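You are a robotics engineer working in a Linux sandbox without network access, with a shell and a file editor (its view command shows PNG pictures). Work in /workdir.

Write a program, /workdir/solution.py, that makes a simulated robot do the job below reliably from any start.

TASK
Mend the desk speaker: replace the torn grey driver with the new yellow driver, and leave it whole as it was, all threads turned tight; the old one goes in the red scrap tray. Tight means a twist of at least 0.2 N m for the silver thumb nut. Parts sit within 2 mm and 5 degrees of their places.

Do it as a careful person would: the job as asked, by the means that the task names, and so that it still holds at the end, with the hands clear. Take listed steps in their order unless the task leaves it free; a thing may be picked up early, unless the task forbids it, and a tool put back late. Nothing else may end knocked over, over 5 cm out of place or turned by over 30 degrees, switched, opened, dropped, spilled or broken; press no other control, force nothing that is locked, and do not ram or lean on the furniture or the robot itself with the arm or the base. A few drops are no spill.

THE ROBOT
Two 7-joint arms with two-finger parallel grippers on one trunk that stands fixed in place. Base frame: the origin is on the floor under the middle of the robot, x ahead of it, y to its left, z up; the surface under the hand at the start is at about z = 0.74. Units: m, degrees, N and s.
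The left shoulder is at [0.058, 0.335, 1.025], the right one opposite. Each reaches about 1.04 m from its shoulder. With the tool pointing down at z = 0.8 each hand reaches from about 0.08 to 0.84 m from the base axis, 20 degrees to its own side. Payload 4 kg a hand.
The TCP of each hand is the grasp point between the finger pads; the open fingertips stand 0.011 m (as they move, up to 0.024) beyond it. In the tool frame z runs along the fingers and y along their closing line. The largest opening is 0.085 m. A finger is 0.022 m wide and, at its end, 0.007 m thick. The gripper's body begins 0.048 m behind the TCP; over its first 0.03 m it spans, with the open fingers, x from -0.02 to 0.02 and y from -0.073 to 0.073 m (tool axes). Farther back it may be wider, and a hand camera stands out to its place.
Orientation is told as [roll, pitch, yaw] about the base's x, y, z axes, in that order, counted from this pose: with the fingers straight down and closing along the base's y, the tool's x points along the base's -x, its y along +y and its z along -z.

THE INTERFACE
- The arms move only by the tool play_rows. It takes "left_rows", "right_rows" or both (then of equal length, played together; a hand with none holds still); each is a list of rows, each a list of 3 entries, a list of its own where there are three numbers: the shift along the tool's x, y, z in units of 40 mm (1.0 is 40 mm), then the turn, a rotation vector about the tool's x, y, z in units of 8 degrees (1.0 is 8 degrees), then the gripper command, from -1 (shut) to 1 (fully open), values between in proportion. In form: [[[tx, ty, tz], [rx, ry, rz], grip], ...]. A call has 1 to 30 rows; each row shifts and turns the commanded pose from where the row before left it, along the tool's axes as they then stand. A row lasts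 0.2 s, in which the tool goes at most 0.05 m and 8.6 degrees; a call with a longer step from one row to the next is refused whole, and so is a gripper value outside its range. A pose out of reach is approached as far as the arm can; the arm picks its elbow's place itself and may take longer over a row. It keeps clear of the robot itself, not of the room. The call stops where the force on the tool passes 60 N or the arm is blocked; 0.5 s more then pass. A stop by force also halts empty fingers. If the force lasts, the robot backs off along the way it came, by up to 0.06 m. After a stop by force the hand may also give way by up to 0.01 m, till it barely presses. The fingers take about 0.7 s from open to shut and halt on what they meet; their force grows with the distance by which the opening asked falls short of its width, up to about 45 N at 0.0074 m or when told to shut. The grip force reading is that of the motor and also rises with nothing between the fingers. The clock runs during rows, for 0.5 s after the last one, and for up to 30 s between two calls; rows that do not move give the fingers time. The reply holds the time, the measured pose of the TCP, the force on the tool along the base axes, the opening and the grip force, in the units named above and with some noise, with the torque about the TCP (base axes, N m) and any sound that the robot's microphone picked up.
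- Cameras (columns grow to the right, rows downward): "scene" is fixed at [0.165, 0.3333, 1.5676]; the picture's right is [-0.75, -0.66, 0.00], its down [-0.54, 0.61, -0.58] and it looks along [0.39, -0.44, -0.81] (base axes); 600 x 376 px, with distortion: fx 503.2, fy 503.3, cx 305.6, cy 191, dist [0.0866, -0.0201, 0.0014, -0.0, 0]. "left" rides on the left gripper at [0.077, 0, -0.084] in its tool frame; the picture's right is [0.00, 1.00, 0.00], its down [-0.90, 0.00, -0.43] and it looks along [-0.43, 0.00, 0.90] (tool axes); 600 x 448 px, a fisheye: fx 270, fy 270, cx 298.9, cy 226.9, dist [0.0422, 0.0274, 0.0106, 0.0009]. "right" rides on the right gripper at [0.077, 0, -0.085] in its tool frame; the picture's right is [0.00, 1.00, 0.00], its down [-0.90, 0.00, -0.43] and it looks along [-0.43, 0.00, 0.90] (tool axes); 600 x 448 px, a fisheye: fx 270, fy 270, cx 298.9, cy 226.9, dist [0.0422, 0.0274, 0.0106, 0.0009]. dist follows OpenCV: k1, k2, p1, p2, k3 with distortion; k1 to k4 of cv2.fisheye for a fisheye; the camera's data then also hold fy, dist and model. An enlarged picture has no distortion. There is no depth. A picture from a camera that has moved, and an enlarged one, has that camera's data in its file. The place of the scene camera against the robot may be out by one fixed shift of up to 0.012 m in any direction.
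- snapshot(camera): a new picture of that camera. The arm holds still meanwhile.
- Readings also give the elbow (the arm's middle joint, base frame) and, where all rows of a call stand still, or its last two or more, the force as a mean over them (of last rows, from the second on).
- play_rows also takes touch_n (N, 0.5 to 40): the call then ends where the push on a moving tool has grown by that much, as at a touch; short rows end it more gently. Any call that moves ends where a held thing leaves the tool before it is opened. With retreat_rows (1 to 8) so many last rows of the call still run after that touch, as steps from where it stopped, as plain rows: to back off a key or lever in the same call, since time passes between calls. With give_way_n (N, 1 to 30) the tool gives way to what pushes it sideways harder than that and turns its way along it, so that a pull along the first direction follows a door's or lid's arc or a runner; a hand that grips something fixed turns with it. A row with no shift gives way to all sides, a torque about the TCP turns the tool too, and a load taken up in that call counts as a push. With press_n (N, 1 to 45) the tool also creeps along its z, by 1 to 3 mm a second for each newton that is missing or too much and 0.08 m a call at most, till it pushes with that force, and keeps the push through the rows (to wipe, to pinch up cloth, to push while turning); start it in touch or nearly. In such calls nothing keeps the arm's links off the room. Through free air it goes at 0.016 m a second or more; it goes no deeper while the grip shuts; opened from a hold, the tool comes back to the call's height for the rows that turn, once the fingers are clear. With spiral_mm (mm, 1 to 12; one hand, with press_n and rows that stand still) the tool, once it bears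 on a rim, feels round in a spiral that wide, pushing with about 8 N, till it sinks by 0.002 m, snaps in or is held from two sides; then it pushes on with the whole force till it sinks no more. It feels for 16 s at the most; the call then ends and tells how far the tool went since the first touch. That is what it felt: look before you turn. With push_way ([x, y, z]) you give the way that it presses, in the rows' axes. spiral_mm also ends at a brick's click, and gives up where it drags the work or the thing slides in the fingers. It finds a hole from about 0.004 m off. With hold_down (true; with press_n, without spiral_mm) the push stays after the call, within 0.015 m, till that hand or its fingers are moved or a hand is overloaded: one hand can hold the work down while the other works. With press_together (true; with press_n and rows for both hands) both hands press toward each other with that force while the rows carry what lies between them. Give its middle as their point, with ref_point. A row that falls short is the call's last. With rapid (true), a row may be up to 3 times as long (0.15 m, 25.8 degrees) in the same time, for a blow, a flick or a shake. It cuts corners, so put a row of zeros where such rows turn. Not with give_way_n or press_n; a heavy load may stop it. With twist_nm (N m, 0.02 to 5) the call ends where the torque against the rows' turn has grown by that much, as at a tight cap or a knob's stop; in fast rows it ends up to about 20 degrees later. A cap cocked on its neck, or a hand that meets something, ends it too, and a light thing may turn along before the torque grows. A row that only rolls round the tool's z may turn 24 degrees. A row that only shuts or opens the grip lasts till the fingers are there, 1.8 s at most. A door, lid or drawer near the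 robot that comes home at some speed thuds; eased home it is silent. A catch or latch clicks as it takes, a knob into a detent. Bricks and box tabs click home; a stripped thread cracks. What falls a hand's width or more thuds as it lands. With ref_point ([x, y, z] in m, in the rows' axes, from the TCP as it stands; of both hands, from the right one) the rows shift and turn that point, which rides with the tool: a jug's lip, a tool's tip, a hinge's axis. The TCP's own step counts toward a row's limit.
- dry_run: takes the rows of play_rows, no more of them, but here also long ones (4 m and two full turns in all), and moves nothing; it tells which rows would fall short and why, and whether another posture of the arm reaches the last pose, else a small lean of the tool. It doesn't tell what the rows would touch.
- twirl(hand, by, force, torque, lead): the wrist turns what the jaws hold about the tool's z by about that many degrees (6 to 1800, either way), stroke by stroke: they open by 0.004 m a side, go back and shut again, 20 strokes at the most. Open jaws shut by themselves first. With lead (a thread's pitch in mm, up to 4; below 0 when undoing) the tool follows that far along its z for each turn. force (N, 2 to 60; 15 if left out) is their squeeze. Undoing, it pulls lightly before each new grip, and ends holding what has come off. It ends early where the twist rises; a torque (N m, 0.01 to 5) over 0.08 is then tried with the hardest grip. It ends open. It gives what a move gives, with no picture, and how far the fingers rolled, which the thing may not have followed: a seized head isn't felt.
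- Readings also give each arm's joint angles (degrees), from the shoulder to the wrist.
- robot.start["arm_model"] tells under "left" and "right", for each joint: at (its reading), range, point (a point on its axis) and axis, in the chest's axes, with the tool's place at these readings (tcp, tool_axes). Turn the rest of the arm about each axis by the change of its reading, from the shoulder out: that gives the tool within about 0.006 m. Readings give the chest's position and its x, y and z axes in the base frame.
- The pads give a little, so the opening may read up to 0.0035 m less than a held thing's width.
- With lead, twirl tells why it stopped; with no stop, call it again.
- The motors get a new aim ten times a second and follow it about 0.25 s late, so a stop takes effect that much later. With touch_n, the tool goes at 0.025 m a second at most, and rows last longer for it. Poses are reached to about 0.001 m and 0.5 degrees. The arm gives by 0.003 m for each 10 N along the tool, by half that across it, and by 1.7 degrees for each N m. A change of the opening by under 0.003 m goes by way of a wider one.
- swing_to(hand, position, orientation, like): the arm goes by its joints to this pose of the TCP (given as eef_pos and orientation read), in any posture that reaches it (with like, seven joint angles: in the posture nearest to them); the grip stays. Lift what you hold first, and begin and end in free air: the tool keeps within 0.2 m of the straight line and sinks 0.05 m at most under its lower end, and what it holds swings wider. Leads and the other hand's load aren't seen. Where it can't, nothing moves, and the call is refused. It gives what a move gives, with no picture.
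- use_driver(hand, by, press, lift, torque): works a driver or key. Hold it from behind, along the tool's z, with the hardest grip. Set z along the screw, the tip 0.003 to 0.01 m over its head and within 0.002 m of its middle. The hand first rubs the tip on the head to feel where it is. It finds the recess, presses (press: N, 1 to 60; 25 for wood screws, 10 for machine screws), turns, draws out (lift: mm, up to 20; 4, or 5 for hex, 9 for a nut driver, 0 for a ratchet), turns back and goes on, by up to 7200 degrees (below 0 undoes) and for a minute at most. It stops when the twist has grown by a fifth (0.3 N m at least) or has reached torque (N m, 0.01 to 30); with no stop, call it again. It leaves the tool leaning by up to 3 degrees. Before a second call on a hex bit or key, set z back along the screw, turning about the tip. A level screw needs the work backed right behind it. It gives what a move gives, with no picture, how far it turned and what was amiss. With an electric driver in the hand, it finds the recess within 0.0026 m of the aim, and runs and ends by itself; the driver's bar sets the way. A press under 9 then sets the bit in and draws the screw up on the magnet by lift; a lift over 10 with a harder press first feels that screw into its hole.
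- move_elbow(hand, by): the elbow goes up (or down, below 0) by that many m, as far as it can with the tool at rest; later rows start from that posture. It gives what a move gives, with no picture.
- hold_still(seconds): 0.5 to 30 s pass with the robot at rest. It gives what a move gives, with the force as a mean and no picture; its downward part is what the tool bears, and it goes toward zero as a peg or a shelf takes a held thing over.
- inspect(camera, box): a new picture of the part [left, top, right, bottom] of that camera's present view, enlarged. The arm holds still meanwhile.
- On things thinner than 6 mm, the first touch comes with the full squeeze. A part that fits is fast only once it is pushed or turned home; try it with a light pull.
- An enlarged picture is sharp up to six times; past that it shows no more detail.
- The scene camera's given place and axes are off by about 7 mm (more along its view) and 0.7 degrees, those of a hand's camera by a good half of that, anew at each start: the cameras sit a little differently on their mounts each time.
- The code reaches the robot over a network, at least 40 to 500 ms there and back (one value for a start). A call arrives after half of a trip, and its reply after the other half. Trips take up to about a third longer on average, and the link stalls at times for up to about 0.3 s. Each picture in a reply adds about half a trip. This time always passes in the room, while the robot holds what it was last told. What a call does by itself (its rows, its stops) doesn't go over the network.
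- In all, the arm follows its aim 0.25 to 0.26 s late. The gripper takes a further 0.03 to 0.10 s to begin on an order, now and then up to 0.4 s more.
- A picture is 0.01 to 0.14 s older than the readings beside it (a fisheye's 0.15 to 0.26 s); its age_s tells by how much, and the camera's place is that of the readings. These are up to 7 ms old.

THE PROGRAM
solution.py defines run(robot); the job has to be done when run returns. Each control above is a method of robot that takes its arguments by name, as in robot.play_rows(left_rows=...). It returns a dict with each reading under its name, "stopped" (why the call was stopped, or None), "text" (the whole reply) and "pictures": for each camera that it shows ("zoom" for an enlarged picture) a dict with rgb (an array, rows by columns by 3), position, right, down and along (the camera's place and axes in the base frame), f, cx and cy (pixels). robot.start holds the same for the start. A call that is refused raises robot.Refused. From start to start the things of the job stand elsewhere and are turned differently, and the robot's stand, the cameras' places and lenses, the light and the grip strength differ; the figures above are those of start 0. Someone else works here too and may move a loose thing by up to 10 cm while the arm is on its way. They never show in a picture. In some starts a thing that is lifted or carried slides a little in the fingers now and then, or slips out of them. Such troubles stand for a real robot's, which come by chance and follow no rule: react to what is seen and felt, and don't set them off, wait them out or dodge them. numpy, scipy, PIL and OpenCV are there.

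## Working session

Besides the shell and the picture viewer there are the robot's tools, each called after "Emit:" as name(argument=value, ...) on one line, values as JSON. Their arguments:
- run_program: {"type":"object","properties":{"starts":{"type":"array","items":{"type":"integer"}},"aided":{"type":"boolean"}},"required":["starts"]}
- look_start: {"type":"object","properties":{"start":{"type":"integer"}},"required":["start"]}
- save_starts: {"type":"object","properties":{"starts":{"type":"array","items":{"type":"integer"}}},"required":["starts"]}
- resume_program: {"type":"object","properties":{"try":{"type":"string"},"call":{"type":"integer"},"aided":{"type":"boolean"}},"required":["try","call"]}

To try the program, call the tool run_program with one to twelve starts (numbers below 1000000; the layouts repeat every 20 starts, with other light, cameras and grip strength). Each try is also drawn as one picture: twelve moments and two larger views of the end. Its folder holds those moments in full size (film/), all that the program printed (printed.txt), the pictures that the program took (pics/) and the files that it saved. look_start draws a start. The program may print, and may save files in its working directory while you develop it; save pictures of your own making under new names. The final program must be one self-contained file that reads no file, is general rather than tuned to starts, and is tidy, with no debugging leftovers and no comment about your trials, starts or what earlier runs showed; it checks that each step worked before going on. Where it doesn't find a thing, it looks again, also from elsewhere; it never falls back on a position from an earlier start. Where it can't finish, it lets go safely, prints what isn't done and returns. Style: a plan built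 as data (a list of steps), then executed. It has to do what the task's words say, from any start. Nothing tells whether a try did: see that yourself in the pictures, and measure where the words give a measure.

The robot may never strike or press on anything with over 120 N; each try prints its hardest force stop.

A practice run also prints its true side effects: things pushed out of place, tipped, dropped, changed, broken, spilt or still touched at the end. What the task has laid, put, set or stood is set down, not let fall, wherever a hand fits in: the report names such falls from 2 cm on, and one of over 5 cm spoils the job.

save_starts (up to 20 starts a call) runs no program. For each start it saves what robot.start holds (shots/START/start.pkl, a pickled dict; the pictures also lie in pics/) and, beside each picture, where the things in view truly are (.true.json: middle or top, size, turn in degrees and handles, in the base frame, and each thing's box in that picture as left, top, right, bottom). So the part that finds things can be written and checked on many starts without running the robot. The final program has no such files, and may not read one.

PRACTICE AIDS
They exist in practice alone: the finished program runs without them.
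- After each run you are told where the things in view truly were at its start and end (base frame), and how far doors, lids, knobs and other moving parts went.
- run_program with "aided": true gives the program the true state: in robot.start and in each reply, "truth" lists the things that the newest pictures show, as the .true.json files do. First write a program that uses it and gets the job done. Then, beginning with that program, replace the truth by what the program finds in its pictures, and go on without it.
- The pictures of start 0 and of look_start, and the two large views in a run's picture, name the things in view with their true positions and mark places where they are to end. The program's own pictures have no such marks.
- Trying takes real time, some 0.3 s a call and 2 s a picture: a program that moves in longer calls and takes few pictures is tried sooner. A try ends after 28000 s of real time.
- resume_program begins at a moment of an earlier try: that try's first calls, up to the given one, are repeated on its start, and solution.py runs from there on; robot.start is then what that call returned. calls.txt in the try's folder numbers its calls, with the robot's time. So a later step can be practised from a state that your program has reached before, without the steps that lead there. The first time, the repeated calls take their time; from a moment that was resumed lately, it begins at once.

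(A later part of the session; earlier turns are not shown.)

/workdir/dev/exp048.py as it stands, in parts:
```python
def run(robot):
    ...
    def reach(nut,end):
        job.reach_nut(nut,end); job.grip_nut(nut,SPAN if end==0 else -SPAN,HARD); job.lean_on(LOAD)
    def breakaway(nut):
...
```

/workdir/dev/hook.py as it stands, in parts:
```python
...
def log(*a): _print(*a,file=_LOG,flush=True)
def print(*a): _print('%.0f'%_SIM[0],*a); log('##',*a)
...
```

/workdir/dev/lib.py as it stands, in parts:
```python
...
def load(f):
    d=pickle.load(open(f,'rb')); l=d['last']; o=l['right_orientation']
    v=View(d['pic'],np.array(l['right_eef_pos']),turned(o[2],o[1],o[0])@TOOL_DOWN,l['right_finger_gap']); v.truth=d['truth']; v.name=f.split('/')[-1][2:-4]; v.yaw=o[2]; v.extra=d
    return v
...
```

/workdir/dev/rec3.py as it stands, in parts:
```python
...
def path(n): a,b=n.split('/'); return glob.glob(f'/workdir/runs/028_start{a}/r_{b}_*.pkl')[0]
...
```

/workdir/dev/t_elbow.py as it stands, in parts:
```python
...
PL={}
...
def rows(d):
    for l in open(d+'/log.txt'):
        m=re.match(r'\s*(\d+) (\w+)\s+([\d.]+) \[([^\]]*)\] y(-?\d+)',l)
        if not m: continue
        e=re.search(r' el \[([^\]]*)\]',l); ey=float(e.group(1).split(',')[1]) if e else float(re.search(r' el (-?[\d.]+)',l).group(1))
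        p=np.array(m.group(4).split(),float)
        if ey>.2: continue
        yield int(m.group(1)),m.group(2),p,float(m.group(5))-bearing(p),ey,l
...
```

```bash
cd /workdir && cat dev/t_elbow.py dev/swivel.py dev/hook.py dev/ed.py build.sh && ls && ls runs 2>/dev/null | tail -20
```

```text
from lib import *
import re,collections
PL={}
for s in range(20):
    for ss in (s,100+s):
        T=things(ss)
        if 'press plate' in T: PL[s]=T['press plate']['centre'][1]
        elif 'red silicone pad' in T: PL[s]=T['red silicone pad']['centre'][1]+.01
PL.update({5:.365,7:.465,8:.465,9:.315,10:.265})
def rows(d):
    for l in open(d+'/log.txt'):
        m=re.match(r'\s*(\d+) (\w+)\s+([\d.]+) \[([^\]]*)\] y(-?\d+)',l)
        if not m: continue
        e=re.search(r' el \[([^\]]*)\]',l); ey=float(e.group(1).split(',')[1]) if e else float(re.search(r' el (-?[\d.]+)',l).group(1))
        p=np.array(m.group(4).split(),float)
        if ey>.2: continue
        yield int(m.group(1)),m.group(2),p,float(m.group(5))-bearing(p),ey,l
if __name__=='__main__':
  print(PL)
  for d in sorted(glob.glob('/workdir/runs/0*')):
    if not os.path.exists(d+'/log.txt') or not any(a in d for a in sys.argv[1:]): continue
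    s=int(d.split('start')[1])%20
    if s not in PL: continue
    lim=-0.42-(0.465-PL[s]); R=list(rows(d)); best={}
    for n,w,p,rel,ey,l in R:
        if ey-lim<best.get(w,(9,))[0]: best[w]=(ey-lim,rel,n)
    S=sorted(glob.glob(d+'/s_*.pkl')); edge=None
    if S:
        b=Bench(); b.mat=pickle.load(open(S[-1],'rb'))['bench'][0]; edge=b.points[0,np.argmax(b.mat.sum(0)>20),1]
    print(d[-12:],'lim %.2f edge-lim %.3f'%(lim,edge-lim),' '.join('%s %.2f(%d)'%(w,m,rel) for w,(m,rel,n) in sorted(best.items(),key=lambda x:x[1])[:3]))
import pickle,glob,numpy as np,sys
from scipy.spatial.transform import Rotation as Rot
np.set_printoptions(precision=2,suppress=True,linewidth=170)
L=[(pickle.load(open(f,'rb')),f) for f in glob.glob(sys.argv[1]+'/z_*.pkl')]
L.sort(key=lambda d:d[0]['last']['time'])
S=np.array([0.058,-0.335,1.025])
for d,f in L:
    l=d['last']; p=np.array(l['right_eef_pos']); R=Rot.from_euler('xyz',l['right_orientation'],degrees=True).as_matrix()@np.diag([-1,1,-1.])
    W=p-R[:,2]*0.3095; u=(W-S)/np.linalg.norm(W-S); E=np.array(l['right_elbow'])-S; E-=u*(E@u)
    side=np.cross([0,0,1],u); side/=np.linalg.norm(side); up=np.cross(u,side)
    a=np.degrees(np.arctan2(p[1]+.335,p[0]-.058))
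    print('%-14s'%f.split('/')[-1][2:-4],'yaw-az %5.0f'%((l['right_orientation'][2]-a)%360-360),'d %.2f'%np.linalg.norm(W-S),'swivel %4.0f'%np.degrees(np.arctan2(E@side,E@up)),'r %.2f'%np.linalg.norm(E),np.array(l['right_joint angles']).round(0),'cam',(R.T@(d['pic']['position']-p))*1e3)


# ---- development hook
import pickle, sys, time as _time
np.set_printoptions(precision=4, suppress=True, linewidth=190)
_N=[0]; _TRUTH=[[]]; _LOG=open('log.txt','w'); _T0=_time.time(); _print=print; _SIM=[0]
def log(*a): _print(*a,file=_LOG,flush=True)
def print(*a): _print('%.0f'%_SIM[0],*a); log('##',*a)
class Spy:
    def __init__(s,r): s._r=r; s.start=r.start; s.Refused=r.Refused; _TRUTH[0]=r.start.get('truth',[])
    def __getattr__(s,k):
        f=getattr(s._r,k)
        def g(**kw):
            _N[0]+=1; r=f(**kw); _SIM[0]=r.get('time',_SIM[0])
            if r.get('truth'): _TRUTH[0]=r['truth']
            return r
        return g
def _who(skip=('move','look','circuit','_view2','_play2','_fit2','view','play','_search2','_rec2')):
    f=sys._getframe(1)
    while f.f_code.co_name in skip: f=f.f_back
    return f.f_code.co_name
_play=Hand.play
def _play2(s,rows,trust=0.3,tag=None,**o):
    aim,axes=s.aim.copy(),s.axes.copy(); out=_play(s,rows,trust,**o); l=s.reply
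    log('%3d %-10s %6.1f'%(_N[0],(tag or _who())[:10],l['time']),s.position,'y%.0f'%s.yaw,'e',np.round((s.position-aim)*1e3,1),np.round(Rotation.from_matrix(s.tool@axes.T).as_rotvec(degrees=True),1),'F',s.read('ft_force'),'T',s.read('wrist_torque')[2],'g',s.gap,s.read('grasp_force'),'J',np.round(s.read('joint angles')).astype(int).tolist(),'el',np.round(s.read('elbow'),2).tolist(),'STOP '+out.split(':',1)[-1][:60] if out else '',l.get('sound') or '')
    tail=l['text'][l['text'].find('chest axes'):].split('\n')[1:]
    tail=[t for t in tail if t.strip() and 'so far' not in t and not t.startswith('stopped') and 'picture' not in t]
    if tail: log('      >',' | '.join(tail)[:300])
    return out
Hand.play=_play2
_view=Hand.view
def _view2(s,box=None,tag=None):
    v=_view(s,box); tag='%03d_%s'%(_N[0],tag or _who()); v.name=tag; v.truth=_TRUTH[0]; j=_JOB[0]
    pickle.dump(dict(pic=v.data,truth=_TRUTH[0],last={k:x for k,x in s.reply.items() if k!='pictures'},mount=j and j.mount,cabinet=j and j.cabinet,held=j and j.held and (j.held.name,j.held_pose()),step=_STEP[0]),open('z_%s.pkl'%tag,'wb'))
    log('      view',tag,'lens',np.round((np.array(v.data['position'])-v.position)*1e3,1))
    return v
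Hand.view=_view2
_JOB=[None]; _STEP=['']
_NAMES={'cabinet':'cabinet','scrap tray':'red scrap','new driver':'yellow driver','old driver':'grey driver','clamp plate':'clamp','grille':'grille','washer':'rubber washer','thumb nut':'silver thumb'}
def true_of(name,near=None):
    c=[t for t in _TRUTH[0] if name in t['name'] and 'centre' in t]
    if near is not None: c.sort(key=lambda t:np.linalg.norm(np.array(t['centre'][:2])-near[:2]))
    return c[0] if c else None
_fit=fit
def _fit2(views,outline,pose,*a,**k):
    p,m,s=_fit(views,outline,pose,*a,**k)
    if _who()=='recognise': return p,m,s
    kind=[x for x in (CABINET,TRAY,NEW_DRIVER,OLD_DRIVER,PLATE,GRILLE,WASHER,NUT) if x.outline is outline]; kind=kind[0].name if kind else '?'
    t=true_of(_NAMES.get(kind,'?'),p)
    log('      fit',getattr(views[-1],'name',''),kind,p,'moved',np.round((p-pose)[:3]*1e3,1),'share %.2f'%s,*(('err',np.round((p[:2]-t['centre'][:2])*1e3,1),'z',t['foot_top_z'][0],'yaw',t['yaw'],'tilt',t['tilt']) if t else ()),*(('mount',m) if len(views)>2 else ()))
    return p,m,s
fit=_fit2
_search=search
def _search2(view,mount,kind,*a,**k):
    f=_search(view,mount,kind,*a,**k); log('      search',kind.name,[(np.round(p[:2],3).tolist(),round(float(s),2)) for p,s in f]); return f
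search=_search2
_rec=recognise
def _rec2(view,mount,kind,places):
    t0=_time.time(); s,p=_rec(view,mount,kind,places); t=true_of(_NAMES[kind.name],places.mean(0) if p is None else p)
    pickle.dump(dict(kind=kind.name,places=places.astype(np.float32)),open('r_%s.pkl'%view.name,'wb'))
    near=t and abs(np.array(t['centre'][:2])-places.mean(0)[:2]).max()<np.ptp(places[:,:2],axis=0).max()/2
    log('      RECOG',view.name,kind.name,'%.2f'%s,p if s>.4 else '',*(('TRUE',t['centre'],t['yaw'],t['tilt']) if near else ()),'%.1fs'%(_time.time()-t0))
    return s,p
recognise=_rec2
_strays=Bench.strays
def _strays2(s,view,mount,boxes,c):
    f=_strays(s,view,mount,boxes,c); pickle.dump(dict(boxes=boxes,bench=(s.mat,s.bare,s.ever_bare)),open('b_%s.pkl'%view.name,'wb')); log('      strays',[np.round(p[:2],3).tolist() for p in f]); return f
Bench.strays=_strays2
if 'Job' in globals():
    _init=Job.__init__
    def _init2(s,robot): _init(s,Spy(robot)); _JOB[0]=s
    Job.__init__=_init2
    _perform=perform
    def perform(job,*step):
        _STEP[0]=describe(*step); log('==',_STEP[0],'sim %.0f real %.0f'%(_SIM[0],_time.time()-_T0)); ok=_perform(job,*step)
        pickle.dump({k:v for k,v in dict(mount=job.mount,cabinet=job.cabinet,tray=job.tray,parts={n:(p.fitted,p.pose,p.laid,p.raised) for n,p in job.parts.items()},bench=(job.bench.mat,job.bench.bare,job.bench.ever_bare),call=_N[0]).items()},open('s_%03d.pkl'%_N[0],'wb'))
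        return ok
def sub(path, old, new, count=1):
    s=open(path).read()
    assert s.count(old)>=1, ('missing', old[:60])
    assert count!=1 or s.count(old)==1, ('many', old[:60])
    open(path,'w').write(s.replace(old,new))
def between(path, a, b, new):
    s=open(path).read(); i=s.index(a); j=s.index(b,i+len(a)) if b else len(s)
    open(path,'w').write(s[:i]+new+s[j:])
A,B,C,D,E=['/workdir/src/'+n for n in ('a_core.py','b_hand.py','c_find.py','d_bench.py','e_job.py')]
#!/bin/sh
# usage: build.sh [extra files]; with no files the plain program is built
cd /workdir && cat src/[a-e]_*.py "$@" > solution.py && python3 -m py_compile solution.py && wc -l solution.py
__pycache__
bak
build.sh
dev
pics
runs
shots
solution.py
src
start0
045_start8
046_start10
047_start11
047_start214
047_start235
047_start7
048_start214
048_start6
049_start241
049_start242
049_start243
049_start244
049_start245
049_start246
049_start247
049_start248
049_start249
049_start250
050_start245
050_start247
```

```bash
cd /workdir && cat src/c_find.py
```

```text
# ---------------------------------------------------------------- finding things

@dataclass(frozen=True, eq=False)
class Kind:
    """What a thing looks like from above, and how the fingers take it."""
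    name: str
    size: tuple          # length, width, height
    symmetry: int        # degrees after which it looks the same; 0 if it is round
    outline: np.ndarray  # its edges
    marks: tuple         # colours, each with the points where it shows
    grip: float = 0.0    # height of the fingertips over its underside
    profile: tuple = ()  # radius and height of each corner of a round part
    lies: tuple = ()     # pitches at which it can lie toppled, each with the height of the band where it is then taken
    colour: str = "grey"  # how it looks whichever way it lies
    knurl: float = 0.0   # radius at which it is ribbed
    middles: tuple = ()  # the colours round its middle when upright and when upside down
    window: np.ndarray = None  # the edges in the middle of a flat part


def ring(radius, centre=(0, 0)):
    return circle(radius, 0, centre=centre, count=12)[:, :2]


def frame(length, width):
    return oblong(length, width, 0.012, 0, 0, count=6)[:, :2]


def stud_holes(radius, top, bottom):
    return np.vstack([circle(radius, top, bottom, (x, 0), True, 16) for x in (-0.047, 0.047)])


TWEETER = (0.071, 0.012)
BAR_PITCH = 0.048 / 7
UPSIDE_DOWN = -180
DRIVER_PROFILE = ((0.017, 0), (0.017, 0.012), (0.016, 0.013), (0.024, 0.028), (0.028, 0.028), (0.028, 0.036),
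                  (0.0205, 0.036))
DRIVER_LIES = ((-68.6, 0.032), (UPSIDE_DOWN, 0.006))
CABINET = Kind("cabinet", (0.2, 0.11, 0.07), 360,
               np.vstack([oblong(0.2004, 0.1104, 0.01, 0.0695, 0.061), circle(0.017, 0.07, centre=TWEETER)]),
               (("pale", frame(0.186, 0.096)), ("not pale", frame(0.214, 0.124)),
                ("dark", ring(0.01, TWEETER)), ("pale", ring(0.024, TWEETER))))
TRAY = Kind("scrap tray", (0.12, 0.12, 0.03), 90, oblong(0.12, 0.12, 0.015, 0.03, 0),
            (("red", frame(0.104, 0.104)), ("not red", frame(0.14, 0.14))))
NEW_DRIVER = Kind("new driver", (0.056, 0.056, 0.036), 0, circle(0.0192, 0.033),
                  (("yellowish", ring(0.015)), ("not yellow", ring(0.023)), ("dark", ring(0.025)),
                   ("some mat", ring(0.055))),
                  0.0308, DRIVER_PROFILE, DRIVER_LIES, middles=("yellowish", "dark"))
OLD_DRIVER = Kind("old driver", (0.056, 0.056, 0.036), 0,
                  np.vstack([circle(0.0195, 0.033), circle(0.028, 0.036, np.nan)]),
                  (("grey", ring(0.015)), ("dark", ring(0.025)), ("not dark", ring(0.04))),
                  0.0308, DRIVER_PROFILE, DRIVER_LIES, middles=("grey", "dark"))
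PLATE = Kind("clamp plate", (0.122, 0.06, 0.004), 180,
             np.vstack([oblong(0.1224, 0.0604, 0.015, 0.004, 0, 12), circle(0.024, 0.004, 0, hole=True),
                        stud_holes(0.0036, 0.004, 0)]),
             (("dark", frame(0.112, 0.052)), ("not dark", frame(0.135, 0.073)), ("not dark", ring(0.017))),
             -0.0003, colour="dark", window=circle(0.024, 0, count=12))
GRILLE = Kind("grille", (0.122, 0.057, 0.009), 180,
              np.vstack([oblong(0.1224, 0.0573, 0.015, 0.009, 0.009, 12), circle(0.0243, 0.009, count=24),
                         stud_holes(0.0035, 0.009, 0.009)]),
              (("grey", frame(0.112, 0.05)), ("not grey", frame(0.136, 0.072)), ("some pale", frame(0.1, 0.05))),
              0.002, window=np.array([(x, y, 1, 0) for x in (-0.014, 0, 0.014) for y in (-0.012, 0, 0.012)]))
WASHER = Kind("washer", (0.02, 0.02, 0.009), 0, circle(0.01, 0.009),
              (("red", ring(0.007)), ("not red", ring(0.014)), ("not red", ring(0.02))), 0.0015,
              ((0.0035, 0), (0.01, 0), (0.01, 0.009), (0.0035, 0.009)), ((-90, 0.0045),), "red")
NUT = Kind("thumb nut", (0.026, 0.026, 0.014), 0, np.vstack([circle(0.013, 0.014), circle(0.0033, 0.014, count=16)]),
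           (("grey", ring(0.006)), ("grey", ring(0.0105)), ("not grey", ring(0.017)), ("mat", ring(0.03))), 0.002,
           ((0.0038, 0), (0.007, 0), (0.007, 0.0035), (0.013, 0.0035), (0.013, 0.014), (0.0033, 0.014)),
           ((-90, 0.00875), (UPSIDE_DOWN, 0.00875)), "silver", knurl=0.013)


def hues(view, rgb):
    """Names the colours of some pixels of a view; the mat in it tells what the light is like."""
    def tints(rgb):
        log = np.log(rgb + 3)
        return log[..., 0] - log[..., 1], log[..., 2] - log[..., 1], rgb[..., 0]

    red, blue, light = tints(view.rgb[::4, ::4])
    blueish = (blue - red > 0.3) & (blue > 0.1)
    mat_blue, mat_light = (np.median((blue - red)[blueish]), np.median(light[blueish])) if blueish.any() else (0.55, 65)
    red, blue, light = tints(rgb)
    mat = blue - red > 0.45 * mat_blue
    grey = ~mat & (abs(red) < 0.3) & (blue > -0.4)
    pale = grey & (light > min(1.7 * mat_light, 170))
    return {"mat": mat, "bare": blue - red > 0.62 * mat_blue, "wood": abs(red - blue + mat_blue - 1.12) < 0.22,
            "grey": grey, "pale": pale, "dark": grey & ~pale, "silver": grey & (light > min(mat_light, 110)),
            "red": red > 0.65, "yellow": (blue < -0.75) & (red < 0.65),
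            "yellowish": (blue + np.maximum(red, 0) < -0.27) & (red < 0.65)}


def chart(view, mount, points):
    """The colours that a view shows at these points, and which of them it shows at all."""
    return {"seen": view.shows(points, mount), **hues(view, view.sample(view.project(points, mount)))}


def search(view, mount, kind, around, reach, floor=TABLE):
    """Poses near a place at which a view shows the marks of a kind of thing, the best first, with their scores."""
    cell = np.clip(kind.size[0] / 40, 0.001, 0.003)
    margin = int(max(np.linalg.norm(points, axis=1).max() for _, points in kind.marks) / cell) + 1
    half = int(reach / cell)
    steps = np.arange(-half - margin, half + margin + 1) * cell
    grid = np.dstack(np.broadcast_arrays(around[0] + steps[:, None], around[1] + steps, floor + kind.size[2]))
    colours = chart(view, mount, grid)
    layers = [np.where(colours["seen"], 2 * (colours[name.split()[-1]] ^ name.startswith("not")), 1).astype(np.uint8)
              for name, _ in kind.marks]
    yaws, side = np.arange(0, kind.symmetry or 1, 5), 2 * half + 1
    scores = np.ones((len(yaws), side, side), np.float32)
    for score, yaw in zip(scores, yaws):
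        for layer, (name, points) in zip(layers, kind.marks):
            corners = np.round(points @ turned(yaw)[:2, :2].T / cell).astype(int) + margin
            hits = sum(layer[i:i + side, j:j + side] for i, j in corners) * np.float32(0.5 / len(points))
            score *= np.minimum(3 * hits, 1) if name.startswith("some") else hits
    best, found = cv2.GaussianBlur(scores.max(0), (0, 0), 1), []
    while best.max() > 0.3 and len(found) < 4:
        i, j = np.unravel_index(best.argmax(), best.shape)
        pose = [*grid[i + margin, j + margin, :2], floor, 0, 0, yaws[scores[:, i, j].argmax()]]
        found.append((np.array(pose, float), scores[:, i, j].max()))
        cv2.circle(best, (int(j), int(i)), int(0.8 * kind.size[1] / cell), 0, -1)
    return found


def section(kind, pitch):
    """Radii and heights of a round part's corners, counted from the band where it is taken; and how high that lies."""
    radii, heights = (np.array(kind.profile or [(kind.size[1] / 2, 0)]) - (0, dict(kind.lies).get(pitch, 0))).T
    cos, sin = heading(pitch)
    return radii, heights, max(radii * abs(sin) - heights * cos)


def likeness(kind, pitch, yaw, eye):
    """What shows of a round part from a place: points on its edges, the ways these run, and points on its faces."""
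    axes, up = turned(yaw, pitch), np.array([0.0, 0.0, 1.0])
    radii, heights, _ = section(kind, pitch)
    eye, out = eye @ axes, np.insert(heading(np.arange(0, 360, 10)).T, 2, 0, 1)
    edges, ways, faces = [], [], []
    for radius, height, wider, higher in zip(radii, heights, np.diff(radii), np.diff(heights)):
        normal = (out * higher - up * wider) / np.hypot(wider, higher)
        for share in (0, 0.3, 0.7, 1):
            points = out * (radius + share * wider) + up * (height + share * higher)
            sight = points[:, None] + (eye - points)[:, None] * np.geomspace(0.002, 0.3, 40)[:, None]
            hidden = np.hypot(sight[..., 0], sight[..., 1]) < np.interp(sight[..., 2], heights, radii, 0, 0)
            shown = ~hidden.any(1) & (normal @ axes[2] > 0.4)
            if share % 1:
                faces.append(points[shown & (normal @ axes[2] > 0.55)])
            if share % 1 == 0 or radius == radius + wider == kind.knurl:
                edges.append(points[shown])
                ways.append((0 * out + up if share % 1 else np.cross(up, out))[shown])
    return [np.vstack(points) @ axes.T for points in (edges, ways, faces)]


def recognise(view, mount, kind, places):
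    """How well a round part is seen, by its edges and colour, lying in any way on one of these places; and its pose.

    The pose of a toppled part is that of the band where it is taken.
    """
    def at(image, points):
        return view.at(image, view.project(points, mount))

    eye, middle = view.eye(mount), places.mean(0)
    grain = view.grain(0.0006 * view.data["f"] / np.linalg.norm(eye - middle))
    colours, found = hues(view, view.rgb), [(-np.inf, 0.0, None)]
    for pitch in (0, *dict(kind.lies)):
        lifted = places + (0, 0, section(kind, pitch)[2])
        for yaw in np.arange(0, 360, 6) if pitch % 180 else [0]:
            edges, ways, faces = likeness(kind, pitch, yaw, eye - lifted.mean(0))
            if not len(faces):
                continue
            colour = at(colours[kind.colour], faces[::len(faces) // 12 + 1] + lifted[:, None]).mean(1)
            if kind.middles and not pitch % 180:
                top = np.insert(ring(0.013), 2, kind.size[2] - 0.001, 1)
                colour *= at(colours[kind.middles[bool(pitch)]], top + places[:, None]).mean(1)
            likely = colour > 0.7
            if likely.any():
                start, end = view.project(middle + np.array([edges, edges + 1e-4 * ways]), mount)
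                along = (end - start) @ [1, -1j]
                support = -(at(grain, edges + lifted[likely, None]) * (along / abs(along)) ** 2).real.mean(1)
                scores = support * colour[likely]
                pose = np.array([*lifted[likely][scores.argmax()], 0, pitch, yaw])
                found.append((len(edges) * (scores.max() - 0.35), scores.max(), pose))
    return max(found, key=lambda match: match[0])[1:]


def leads(sightings):
    """Where sightings agree: the sum of their weights and their mean pose, the best first.

    Each sighting is a weight, the side from which it was made and a pose; one counts for each side.
    """
    def same(pose, other):
        askew = abs(nearest(pose[5] - other[5], 0, 180))
        return pose[4] == other[4] and np.linalg.norm((pose - other)[:3]) < 0.006 and askew < 25

    sightings, found = sorted(sightings, key=lambda sighting: sighting[0]), []
    for _, _, pose in reversed(sightings):
        if not any(same(pose, other) for _, other in found):
            by_side = {side: (weight, other) for weight, side, other in sightings if same(pose, other)}
            weights, poses = zip(*by_side.values())
            found.append((sum(weights), np.array([*np.average(poses, 0, weights)[:3], *pose[3:]])))
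    return sorted(found, key=lambda lead: -lead[0])


def evidence(views, mount, grid, colour, cabinet):
    """For each point of a grid in space, the share of the views that show a colour there;
    and a quadratic form that tells how well they show an edge running in any way through it.
    """
    votes = count = forms = 0
    for view in views:
        sight, below = view.eye(mount) - grid, CABINET_TOP - grid[..., 2]
        behind = covers(cabinet, CABINET.size, grid + sight * (below / sight[..., 2])[..., None]) & (below > 0)
        seen, pixels = view.shows(grid, mount) & ~behind, view.project(grid, mount)
        slope = np.stack(np.gradient(pixels @ [1, -1j]), -1)
        edge = 2 * seen * view.at(view.grain(1.0), pixels) / (abs(slope) ** 2).sum(-1)
        forms = forms - (edge[..., None, None] * slope[..., None] * slope[..., None, :]).real
        colours = hues(view, view.rgb)
        votes, count = votes + seen * view.at(colours[colour] & ~colours["wood"], pixels), count + seen
    return votes / (count + 0.5), forms / (count + 1.0)[..., None, None]


def locate(views, mount, kind, grid, allowed, cabinet):
    """How well a flat part is seen in several views, lying at any slant within a grid; and its pose.

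    Many poses are drawn at random, and the best ones are bettered in ever smaller steps.
    """
    def at(field, turns, middles, points):
        places = np.insert(points, 2, 0, 1) @ turns.as_matrix().transpose(0, 2, 1) + middles[:, None]
        cells = np.rint((places - grid[0, 0, 0]) / (grid[1, 1, 1] - grid[0, 0, 0])).astype(int)
        return field[tuple(np.moveaxis(np.clip(cells, 0, np.array(allowed.shape) - 1), -1, 0))]

    def rate(turns, middles, field):
        score = at(votes, turns, middles, face).mean(1)
        for edges in (oblong(*kind.size[:2], 0.015, 0, 0, 4), kind.window):
            ways = np.insert(edges[:, [3, 2]] * (-1, 1), 2, 0, 1) @ turns.as_matrix().transpose(0, 2, 1)
            support = np.einsum("npi,npij,npj->n", ways, at(field, turns, middles, edges[:, :2]), ways) / len(edges)
            score *= np.sqrt(np.maximum(support, 0))
        return score

    votes, forms = evidence(views, mount, grid, kind.colour, cabinet)
    votes *= ndimage.binary_erosion(allowed)
    face = np.array([(x, y) for x in (-0.05, -0.032, 0.032, 0.05) for y in (-0.019, 0.019)])
    chance, count = np.random.default_rng(), 400_000
    spin, slant, way = chance.uniform(size=(3, count))
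    turns = Rotation.from_euler("zxz", np.column_stack([360 * spin, 90 * slant ** 2, 360 * way]), degrees=True)
    middles = chance.choice(grid[votes >= 0.7 * votes.max()], count) - turns.apply([0.04, 0.015, 0])
    kept = np.argsort(-at(votes, turns, middles, face).mean(1))[:count // 3]
    blurred = ndimage.gaussian_filter(forms, (1.2, 1.2, 1.2, 0, 0))
    kept = kept[np.argsort(-rate(turns[kept], middles[kept], blurred))[:600]]
    for spread in np.geomspace(0.006, 0.0008, 12):
        steps = chance.normal(0, spread, (40 * len(kept), 6))
        steps[::40] = 0
        turns = Rotation.from_rotvec(steps[:, 3:] / 0.04) * turns[kept.repeat(40)]
        middles = middles[kept.repeat(40)] + steps[:, :3]
        scores = rate(turns, middles, blurred if spread > 0.003 else forms).reshape(-1, 40)
        kept = (40 * np.arange(len(scores)) + scores.argmax(1))[np.argsort(-scores.max(1))[:len(scores) * 3 // 4]]
    axes = turns[kept[0]].as_matrix()
    axes[:, 1:] *= np.sign(axes[2, 2])
    return scores.max(), np.array([*(middles[kept[0]] - axes[:, 2] * kind.size[2]), *angles(axes)])


def bars_sunk(view, mount, pose):
    """Whether the grille's bars lie deep in its window, as they do when it is upside down."""
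    def contrast(depth):
        x, y = np.meshgrid(np.arange(-2.5, 2.6, 0.5) * BAR_PITCH, np.linspace(-0.01, 0.01, 9))
        light = view.sample(view.project(placed(np.dstack([x, y, 0 * x + GRILLE.size[2] - depth]), pose), mount))
        return light[:, ::2].mean() - light[:, 1::2].mean()

    return contrast(0.004) > contrast(0)
```

```bash
cd /workdir/dev && cat > t_elbow2.py <<'EOF'
from t_elbow import *
import matplotlib; matplotlib.use('Agg'); import matplotlib.pyplot as plt
ds=[d for d in sorted(glob.glob('/workdir/runs/0*')) if os.path.exists(d+'/log.txt') and any(a in d for a in sys.argv[1:]) and int(d.split('start')[1])%20 in PL]
n=len(ds); fig,ax=plt.subplots((n+2)//3,3,figsize=(15,3.3*((n+2)//3))); ax=ax.ravel()
for a,d in zip(ax,ds):
    s=int(d.split('start')[1])%20; lim=-0.42-(0.465-PL[s]); R=list(rows(d))
    for grp,c in ((('stroke','grip_nut'),'b'),(('travel',),'r')):
        X=np.array([(rel,ey) for n,w,p,rel,ey,l in R if w in grp]); 
        if len(X): a.plot(X[:,0],X[:,1],c+'.',ms=3)
    a.axhline(lim,c='k'); a.set_title(d[-12:]); a.grid()
plt.tight_layout(); plt.savefig('/workdir/dev/elb.png',dpi=70)
EOF
python3 t_elbow2.py 047 050 048 && python3 t_elbow.py 047 050 048
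```

```text
Traceback (most recent call last):
  File "/workdir/dev/t_elbow2.py", line 2, in <module>
    import matplotlib; matplotlib.use('Agg'); import matplotlib.pyplot as plt
    ^^^^^^^^^^^^^^^^^
ModuleNotFoundError: No module named 'matplotlib'
```

```bash
cd /workdir/dev && cat > t_elbow2.py <<'EOF'
from t_elbow import *
ds=[d for d in sorted(glob.glob('/workdir/runs/0*')) if os.path.exists(d+'/log.txt') and any(a in d for a in sys.argv[1:]) and int(d.split('start')[1])%20 in PL]
edges=np.arange(-360,-99,20)
print(' '*28+' '.join('%10d'%(e+10) for e in edges[:-1]))
for d in ds:
    s=int(d.split('start')[1])%20; lim=-0.42-(0.465-PL[s]); R=list(rows(d))
    for grp in (('stroke','grip_nut'),('travel',)):
        X=np.array([(rel,ey-lim) for n,w,p,rel,ey,l in R if w in grp])
        if not len(X): continue
        out=[]
        for a,b in zip(edges,edges[1:]):
            m=X[(X[:,0]>=a)&(X[:,0]<b),1]
            out.append('%4.0f..%4.0f'%(100*m.min(),100*m.max()) if len(m) else ' '*10)
        print('%-13s %5.2f %-7s'%(d[-12:],lim,grp[0]),' '.join(out))
EOF
python3 t_elbow2.py 047 050 048 && python3 t_elbow.py 047 050 048; grep -n "stroke\|grip_nut" ../runs/047_start7/log.txt | sed -n 1,12p | cut -c1-260
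```

```text
                                  -350       -330       -310       -290       -270       -250       -230       -210       -190       -170       -150       -130       -110
/047_start11  -0.57 stroke    45..  61              47..  47   20..  57                                    29..  35              21..  21              11..  26           
/047_start11  -0.57 travel    51..  60              44..  44              48..  48   38..  45   15..  39              17..  42   21..  40              12..  25           
047_start214  -0.67 stroke    45..  62                         19..  52              38..  38                         26..  26              15..  15    1..  25           
047_start214  -0.67 travel    51..  57   44..  53   55..  55   46..  47   24..  48   21..  43   21..  23               8..  34              33..  33    9..  25           
047_start235  -0.57 stroke    45..  56              45..  45   18..  54                                    26..  26   22..  22              12..  12    4..  21           
047_start235  -0.57 travel    45..  56   43..  45   33..  36   27..  38   41..  42   21..  46   18..  30   14..  26    7..  28              31..  31    4..  20           
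s/047_start7  -0.42 stroke    34..  47   38..  38   35..  35    8..  48                                                                                -1..  45           
s/047_start7  -0.42 travel    25..  47   19..  48   20..  38   23..  26   17..  20    2..  37   20..  24   12..  26   11..  21              24..  24   -1..  45           
048_start214  -0.67 stroke    49..  68              45..  47                                                                     16..  21   13..  29    7..  19           
048_start214  -0.67 travel    49..  61                                               43..  43                         33..  33              25..  33    7..  20           
s/048_start6  -0.62 stroke    43..  62              44..  49                                                                     17..  17   10..  21    8..  19           
s/048_start6  -0.62 travel    46..  57                                               33..  33                         18..  19   20..  20   18..  18    8..  19           
050_start245  -0.52 stroke    32..  49                         11..  40                                    20..  20   15..  15              -2..   5   -3..  19           
050_start245  -0.52 travel    28..  45   27..  27   27..  36   38..  50   19..  30   22..  40   14..  34   14..  14    3..  33   20..  30              -3..  19           
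050_start247  -0.42 stroke    28..  48              36..  36    7..  46   22..  22              15..  15                                    10..  10   -1..  17           
050_start247  -0.42 travel    28..  47   32..  41   26..  36   23..  39   21..  21    3..  41              21..  29    9..  29    0..  33              -1..  17           
{0: 0.415, 1: 0.315, 2: 0.415, 3: 0.365, 4: 0.415, 6: 0.265, 7: 0.465, 9: 0.315, 10: 0.265, 11: 0.315, 12: 0.215, 13: 0.315, 14: 0.215, 15: 0.315, 16: 0.365, 17: 0.365, 18: 0.265, 19: 0.365, 5: 0.365, 8: 0.465}
/047_start11 lim -0.57 edge-lim 0.115 grip_nut 0.11(-130) lower_over 0.11(-129) travel 0.12(-129)
047_start214 lim -0.67 edge-lim 0.115 grip_nut 0.01(-129) set_down 0.08(-190) travel 0.08(-190)
047_start235 lim -0.57 edge-lim 0.115 grip_nut 0.04(-130) travel 0.04(-130) lower_over 0.04(-130)
s/047_start7 lim -0.42 edge-lim 0.110 stroke -0.01(-130) grip_nut -0.01(-130) lean_on -0.01(-130)
048_start214 lim -0.67 edge-lim 0.115 grip_nut 0.07(-130) lower_over 0.07(-130) travel 0.07(-129)
s/048_start6 lim -0.62 edge-lim 0.115 lower_over 0.08(-129) travel 0.08(-129) grip_nut 0.08(-129)
050_start245 lim -0.52 edge-lim 0.115 travel -0.03(-130) lower_over -0.03(-130) grip_nut -0.03(-129)
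050_start247 lim -0.42 edge-lim 0.115 travel -0.01(-129) grip_nut -0.01(-129) tighten 0.00(-137)
31: 17 grip_nut     28.1 [ 0.405  -0.1123  0.8653] y-317 e [ 0.6  0.  -0.1] [-0.1 -0.1 -0.1] F [0.9, -0.9, 0.3] T 0.0 g 0.0255 39.1 j7 -105.3 el 0.0518  
35: 21 grip_nut     34.4 [ 0.4042 -0.1113  0.8628] y-257 e [-0.3  1.  -2.6] [0.2 0.  0.1] F [0.2, 0.2, -3.0] T -0.03 g 0.0252 10.0 j7 -48.7 el 0.0344  
36: 22 stroke       37.1 [ 0.4055 -0.1131  0.8644] y-97 e [ 1.1 -0.9 -1. ] [-0.  -0.1  0. ] F [-0.1, -2.0, -2.0] T -0.03 g 0.0252 9.7 j7 36.0 el -0.2835  
37: 23 grip_nut     43.3 [ 0.4052 -0.1132  0.8675] y-317 e [ 1.  -0.8  1.3] [-0.2 -0.3 -0.1] F [1.0, -1.4, -0.1] T 0.02 g 0.0256 14.3 j7 -111.0 el 0.0211  
38: 24 stroke       46.6 [ 0.4044 -0.1142  0.8673] y-97 e [ 0.  -1.7  0.3] [-0.2 -0.   0.2] F [-3.4, -1.9, -2.8] T -0.02 g 0.0254 13.4 j7 0.7 el -0.3986  
39: 25 grip_nut     52.4 [ 0.4055 -0.1131  0.868 ] y-317 e [ 1.3 -0.7  1.2] [-0.  -0.3 -0.2] F [2.2, -2.7, 0.6] T 0.01 g 0.026 15.1 j7 -111.0 el 0.0201  
40: 26 stroke       55.9 [ 0.4046 -0.1136  0.8671] y-97 e [ 0.2 -1.1 -0.5] [-0.  -0.3 -0. ] F [-1.7, -2.7, -0.6] T 0.02 g 0.0251 12.3 j7 0.4 el -0.3986  
41: 27 grip_nut     60.8 [ 0.4029 -0.111   0.8691] y-317 e [-1.3  1.4  1.6] [ 0.2  0.3 -0. ] F [-1.4, 3.1, 3.5] T 0.01 g 0.0261 15.0 j7 -111.1 el 0.0179  
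42: 28 stroke       64.3 [ 0.4046 -0.1133  0.8684] y-97 e [ 0.6 -1.1  0.1] [-0.   0.   0.1] F [-2.8, -1.5, 0.2] T 0.0 g 0.0253 12.7 j7 1.0 el -0.3992  
43: 29 grip_nut     69.2 [ 0.4054 -0.1137  0.8696] y-317 e [ 1.2 -1.3  1.5] [ 0.1 -0.2  0.1] F [3.0, -2.8, 0.3] T 0.02 g 0.0256 15.1 j7 -110.8 el 0.0189  
44: 30 stroke       72.6 [ 0.4048 -0.113   0.8689] y-97 e [ 0.4 -0.4 -0. ] [-0.1 -0.3  0.3] F [-1.4, -3.0, -0.1] T 0.0 g 0.0251 12.3 j7 0.8 el -0.3996  
45: 31 grip_nut     78.0 [ 0.4042 -0.1118  0.8709] y-317 e [-0.   0.6  2.2] [-0.1 -0.1  0.2] F [1.2, -1.1, 3.0] T 0.0 g 0.0257 15.0 j7 -111.3 el 0.0171  
```

```bash
cd /workdir/dev && python3 - <<'EOF'
from lib import *
d=pickle.load(open('/workdir/shots/0/start.pkl','rb'))
m=d['arm_model']['right']
print(type(m)); 
import pprint; pprint.pprint(m,width=200)
EOF
grep -n "stroke\|grip_nut\|==" ../runs/050_start245/log.txt | sed -e 's/ e \[.*g 0/ g 0/' | awk 'NR<14 || NR>105' | cut -c1-200
```

```text
<class 'dict'>
{'at': [-20.48, 29.21, -56.61, 80.21, 24.22, 83.29, 144.53],
 'axis': [[0.0, 0.0, 1.0], [0.3499, 0.9368, 0.0], [-0.4572, 0.1707, -0.8728], [-0.4901, 0.7706, 0.4074], [-0.8091, -0.5761, 0.1162], [-0.58, 0.8146, -0.0001], [-0.0005, -0.0003, 1.0]],
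 'point': [[0.06, -0.33, -0.1284], [0.0581, -0.335, 0.0], [0.1521, -0.3769, 0.1836], [0.2451, -0.4079, 0.3699], [0.4106, -0.283, 0.3482], [0.4962, -0.2218, 0.3359], [0.4962, -0.2216, 0.1685]],
 'range': [[-175.0, 175.0], [-126.0, 126.0], [-175.0, 175.0], [2.0, 145.0], [-175.0, 175.0], [-117.0, 117.0], [-175.0, 175.0]],
 'slides': [False, False, False, False, False, False, False],
 'tcp': [0.4963, -0.2215, 0.0264],
 'tool_axes': [[-1.0, 0.0003, -0.0005], [0.0003, 1.0, 0.0003], [0.0005, 0.0003, -1.0]]}
1:== stow left hand sim 0 real 0
3:== survey sim 4 real 2
14:== calibrate sim 9 real 8
24:== unscrew inner nut sim 20 real 17
31: 17 grip_nut     26.3 [ 0.3962 -0.2394  0.8657] y-334 g 0.0258 51.0 J [68, 44, 82, 122, -50, 62, -114] el [0.18, -0.06, 1.32]  
35: 21 grip_nut     32.2 [ 0.3953 -0.2385  0.8633] y-274 g 0.0253 13.0 J [62, 34, 68, 122, -41, 52, -64] el [0.18, -0.12, 1.37]  
36: 22 stroke       34.8 [ 0.3971 -0.2402  0.865 ] y-114 g 0.0253 13.4 J [-23, 31, -52, 119, 34, 46, 16] el [0.25, -0.42, 1.39]  
37: 23 grip_nut     40.4 [ 0.3966 -0.24    0.8675] y-334 g 0.0256 13.4 J [68, 49, 88, 122, -54, 69, -108] el [0.19, -0.04, 1.3]  
38: 24 stroke       43.8 [ 0.3945 -0.2393  0.8675] y-114 g 0.0253 11.8 J [-33, 44, -75, 119, 52, 60, -2] el [0.3, -0.5, 1.33]  
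39: 25 grip_nut     49.1 [ 0.396  -0.2401  0.8683] y-334 g 0.0254 12.4 J [68, 49, 88, 122, -54, 69, -109] el [0.19, -0.04, 1.3]  
40: 26 stroke       52.4 [ 0.3972 -0.2411  0.8673] y-114 g 0.025 9.0 J [-33, 44, -75, 118, 52, 60, -2] el [0.3, -0.5, 1.33]  
41: 27 grip_nut     57.7 [ 0.3968 -0.2405  0.869 ] y-334 g 0.025 10.1 J [69, 49, 88, 122, -54, 68, -109] el [0.19, -0.04, 1.3]  
42: 28 stroke       61.0 [ 0.3944 -0.239   0.8695] y-114 g 0.025 9.8 J [-33, 44, -75, 118, 51, 60, -2] el [0.3, -0.5, 1.33]  
446:342 stroke      786.6 [ 0.3533 -0.1592  0.8645] y-319 g 0.0252 10.3 J [83, 42, 81, 123, -50, 60, -114] el [0.11, -0.05, 1.34]  
447:343 grip_nut    791.5 [ 0.3539 -0.1602  0.8655] y-99 g 0.0256 12.0 J [-20, 50, -82, 120, 57, 66, -9] el [0.35, -0.45, 1.3]  
448:344 stroke      794.8 [ 0.3534 -0.1609  0.8636] y-319 g 0.0254 10.0 J [83, 42, 81, 124, -50, 60, -114] el [0.11, -0.05, 1.34]  
449:345 grip_nut    799.7 [ 0.3522 -0.1604  0.8649] y-99 g 0.0256 12.3 J [-20, 50, -82, 120, 56, 66, -9] el [0.36, -0.45, 1.3]  
450:346 stroke      801.4 [ 0.3536 -0.1618  0.8629] y-171 g 0.0254 10.5 J [5, 24, -32, 121, 20, 41, -41] el [0.23, -0.32, 1.41] STOP  the torque grew by the amount asked; the commanded pose is  
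451:347 grip_nut    805.8 [ 0.3534 -0.1603  0.8655] y-319 g 0.0254 50.8 J [83, 43, 83, 123, -50, 62, -112] el [0.11, -0.04, 1.33]  
452:348 stroke      809.0 [ 0.3539 -0.1608  0.866 ] y-99 g 0.0254 51.0 J [-20, 48, -80, 120, 55, 64, -7] el [0.34, -0.44, 1.31]  
459:354 grip_nut    815.9 [ 0.3961 -0.2429  0.8662] y-115 g 0.0262 14.5 J [-34, 48, -79, 118, 55, 64, -6] el [0.31, -0.52, 1.31]  
460:355 stroke      819.9 [ 0.396  -0.2417  0.8644] y-335 g 0.0251 10.8 J [67, 45, 83, 122, -52, 64, -111] el [0.19, -0.06, 1.32]  
461:356 grip_nut    825.2 [ 0.3951 -0.2439  0.8663] y-115 g 0.0257 13.6 J [-35, 48, -79, 119, 55, 64, -6] el [0.31, -0.51, 1.31]  
462:357 stroke      826.9 [ 0.3945 -0.2422  0.8643] y-179 g 0.0251 10.4 J [-12, 25, -34, 119, 20, 42, -34] el [0.23, -0.37, 1.41] STOP  the torque grew by the amount asked; the commanded pose is  
463:358 grip_nut    828.8 [ 0.3945 -0.2422  0.8643] y-179 g 0.0247 47.5 J [-12, 25, -34, 119, 20, 42, -34] el [0.23, -0.37, 1.41]  
464:359 stroke      830.0 [ 0.3943 -0.2429  0.8644] y-134 g 0.0247 47.3 J [-30, 39, -66, 119, 45, 54, -15] el [0.28, -0.47, 1.36]  
466:== tighten outer nut sim 832 real 1098
472:365 grip_nut    837.8 [ 0.3544 -0.156   0.8664] y-99 g 0.0254 9.4 J [-18, 42, -73, 119, 50, 58, -2] el [0.33, -0.42, 1.34]  
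473:366 stroke      840.8 [ 0.3534 -0.1579  0.8645] y-269 g 0.0254 9.1 J [71, 27, 56, 123, -32, 46, -84] el [0.13, -0.15, 1.4] STOP  the torque grew by the amount asked; the commanded pose is  
474:367 grip_nut    845.4 [ 0.353  -0.1577  0.8665] y-99 g 0.0255 50.4 J [-19, 45, -76, 120, 52, 60, -3] el [0.33, -0.43, 1.33]  
493:== tighten inner nut sim 869 real 1161
499:390 grip_nut    875.4 [ 0.3943 -0.2415  0.8657] y-115 g 0.0258 14.4 J [-33, 44, -74, 119, 51, 59, -3] el [0.3, -0.5, 1.33]  
500:391 stroke      876.4 [ 0.3935 -0.2421  0.8647] y-121 g 0.0253 11.6 J [-32, 41, -70, 119, 48, 56, -6] el [0.29, -0.48, 1.35] STOP  the torque grew by the amount asked; the commanded pose is  
501:392 grip_nut    877.5 [ 0.3935 -0.2421  0.8647] y-121 g 0.0253 47.9 J [-32, 41, -70, 119, 48, 56, -6] el [0.29, -0.48, 1.35]  
517:== check inner nut sim 897 real 1206
522:== check outer nut sim 899 real 1208
527:== withdraw sim 901 real 1211
```

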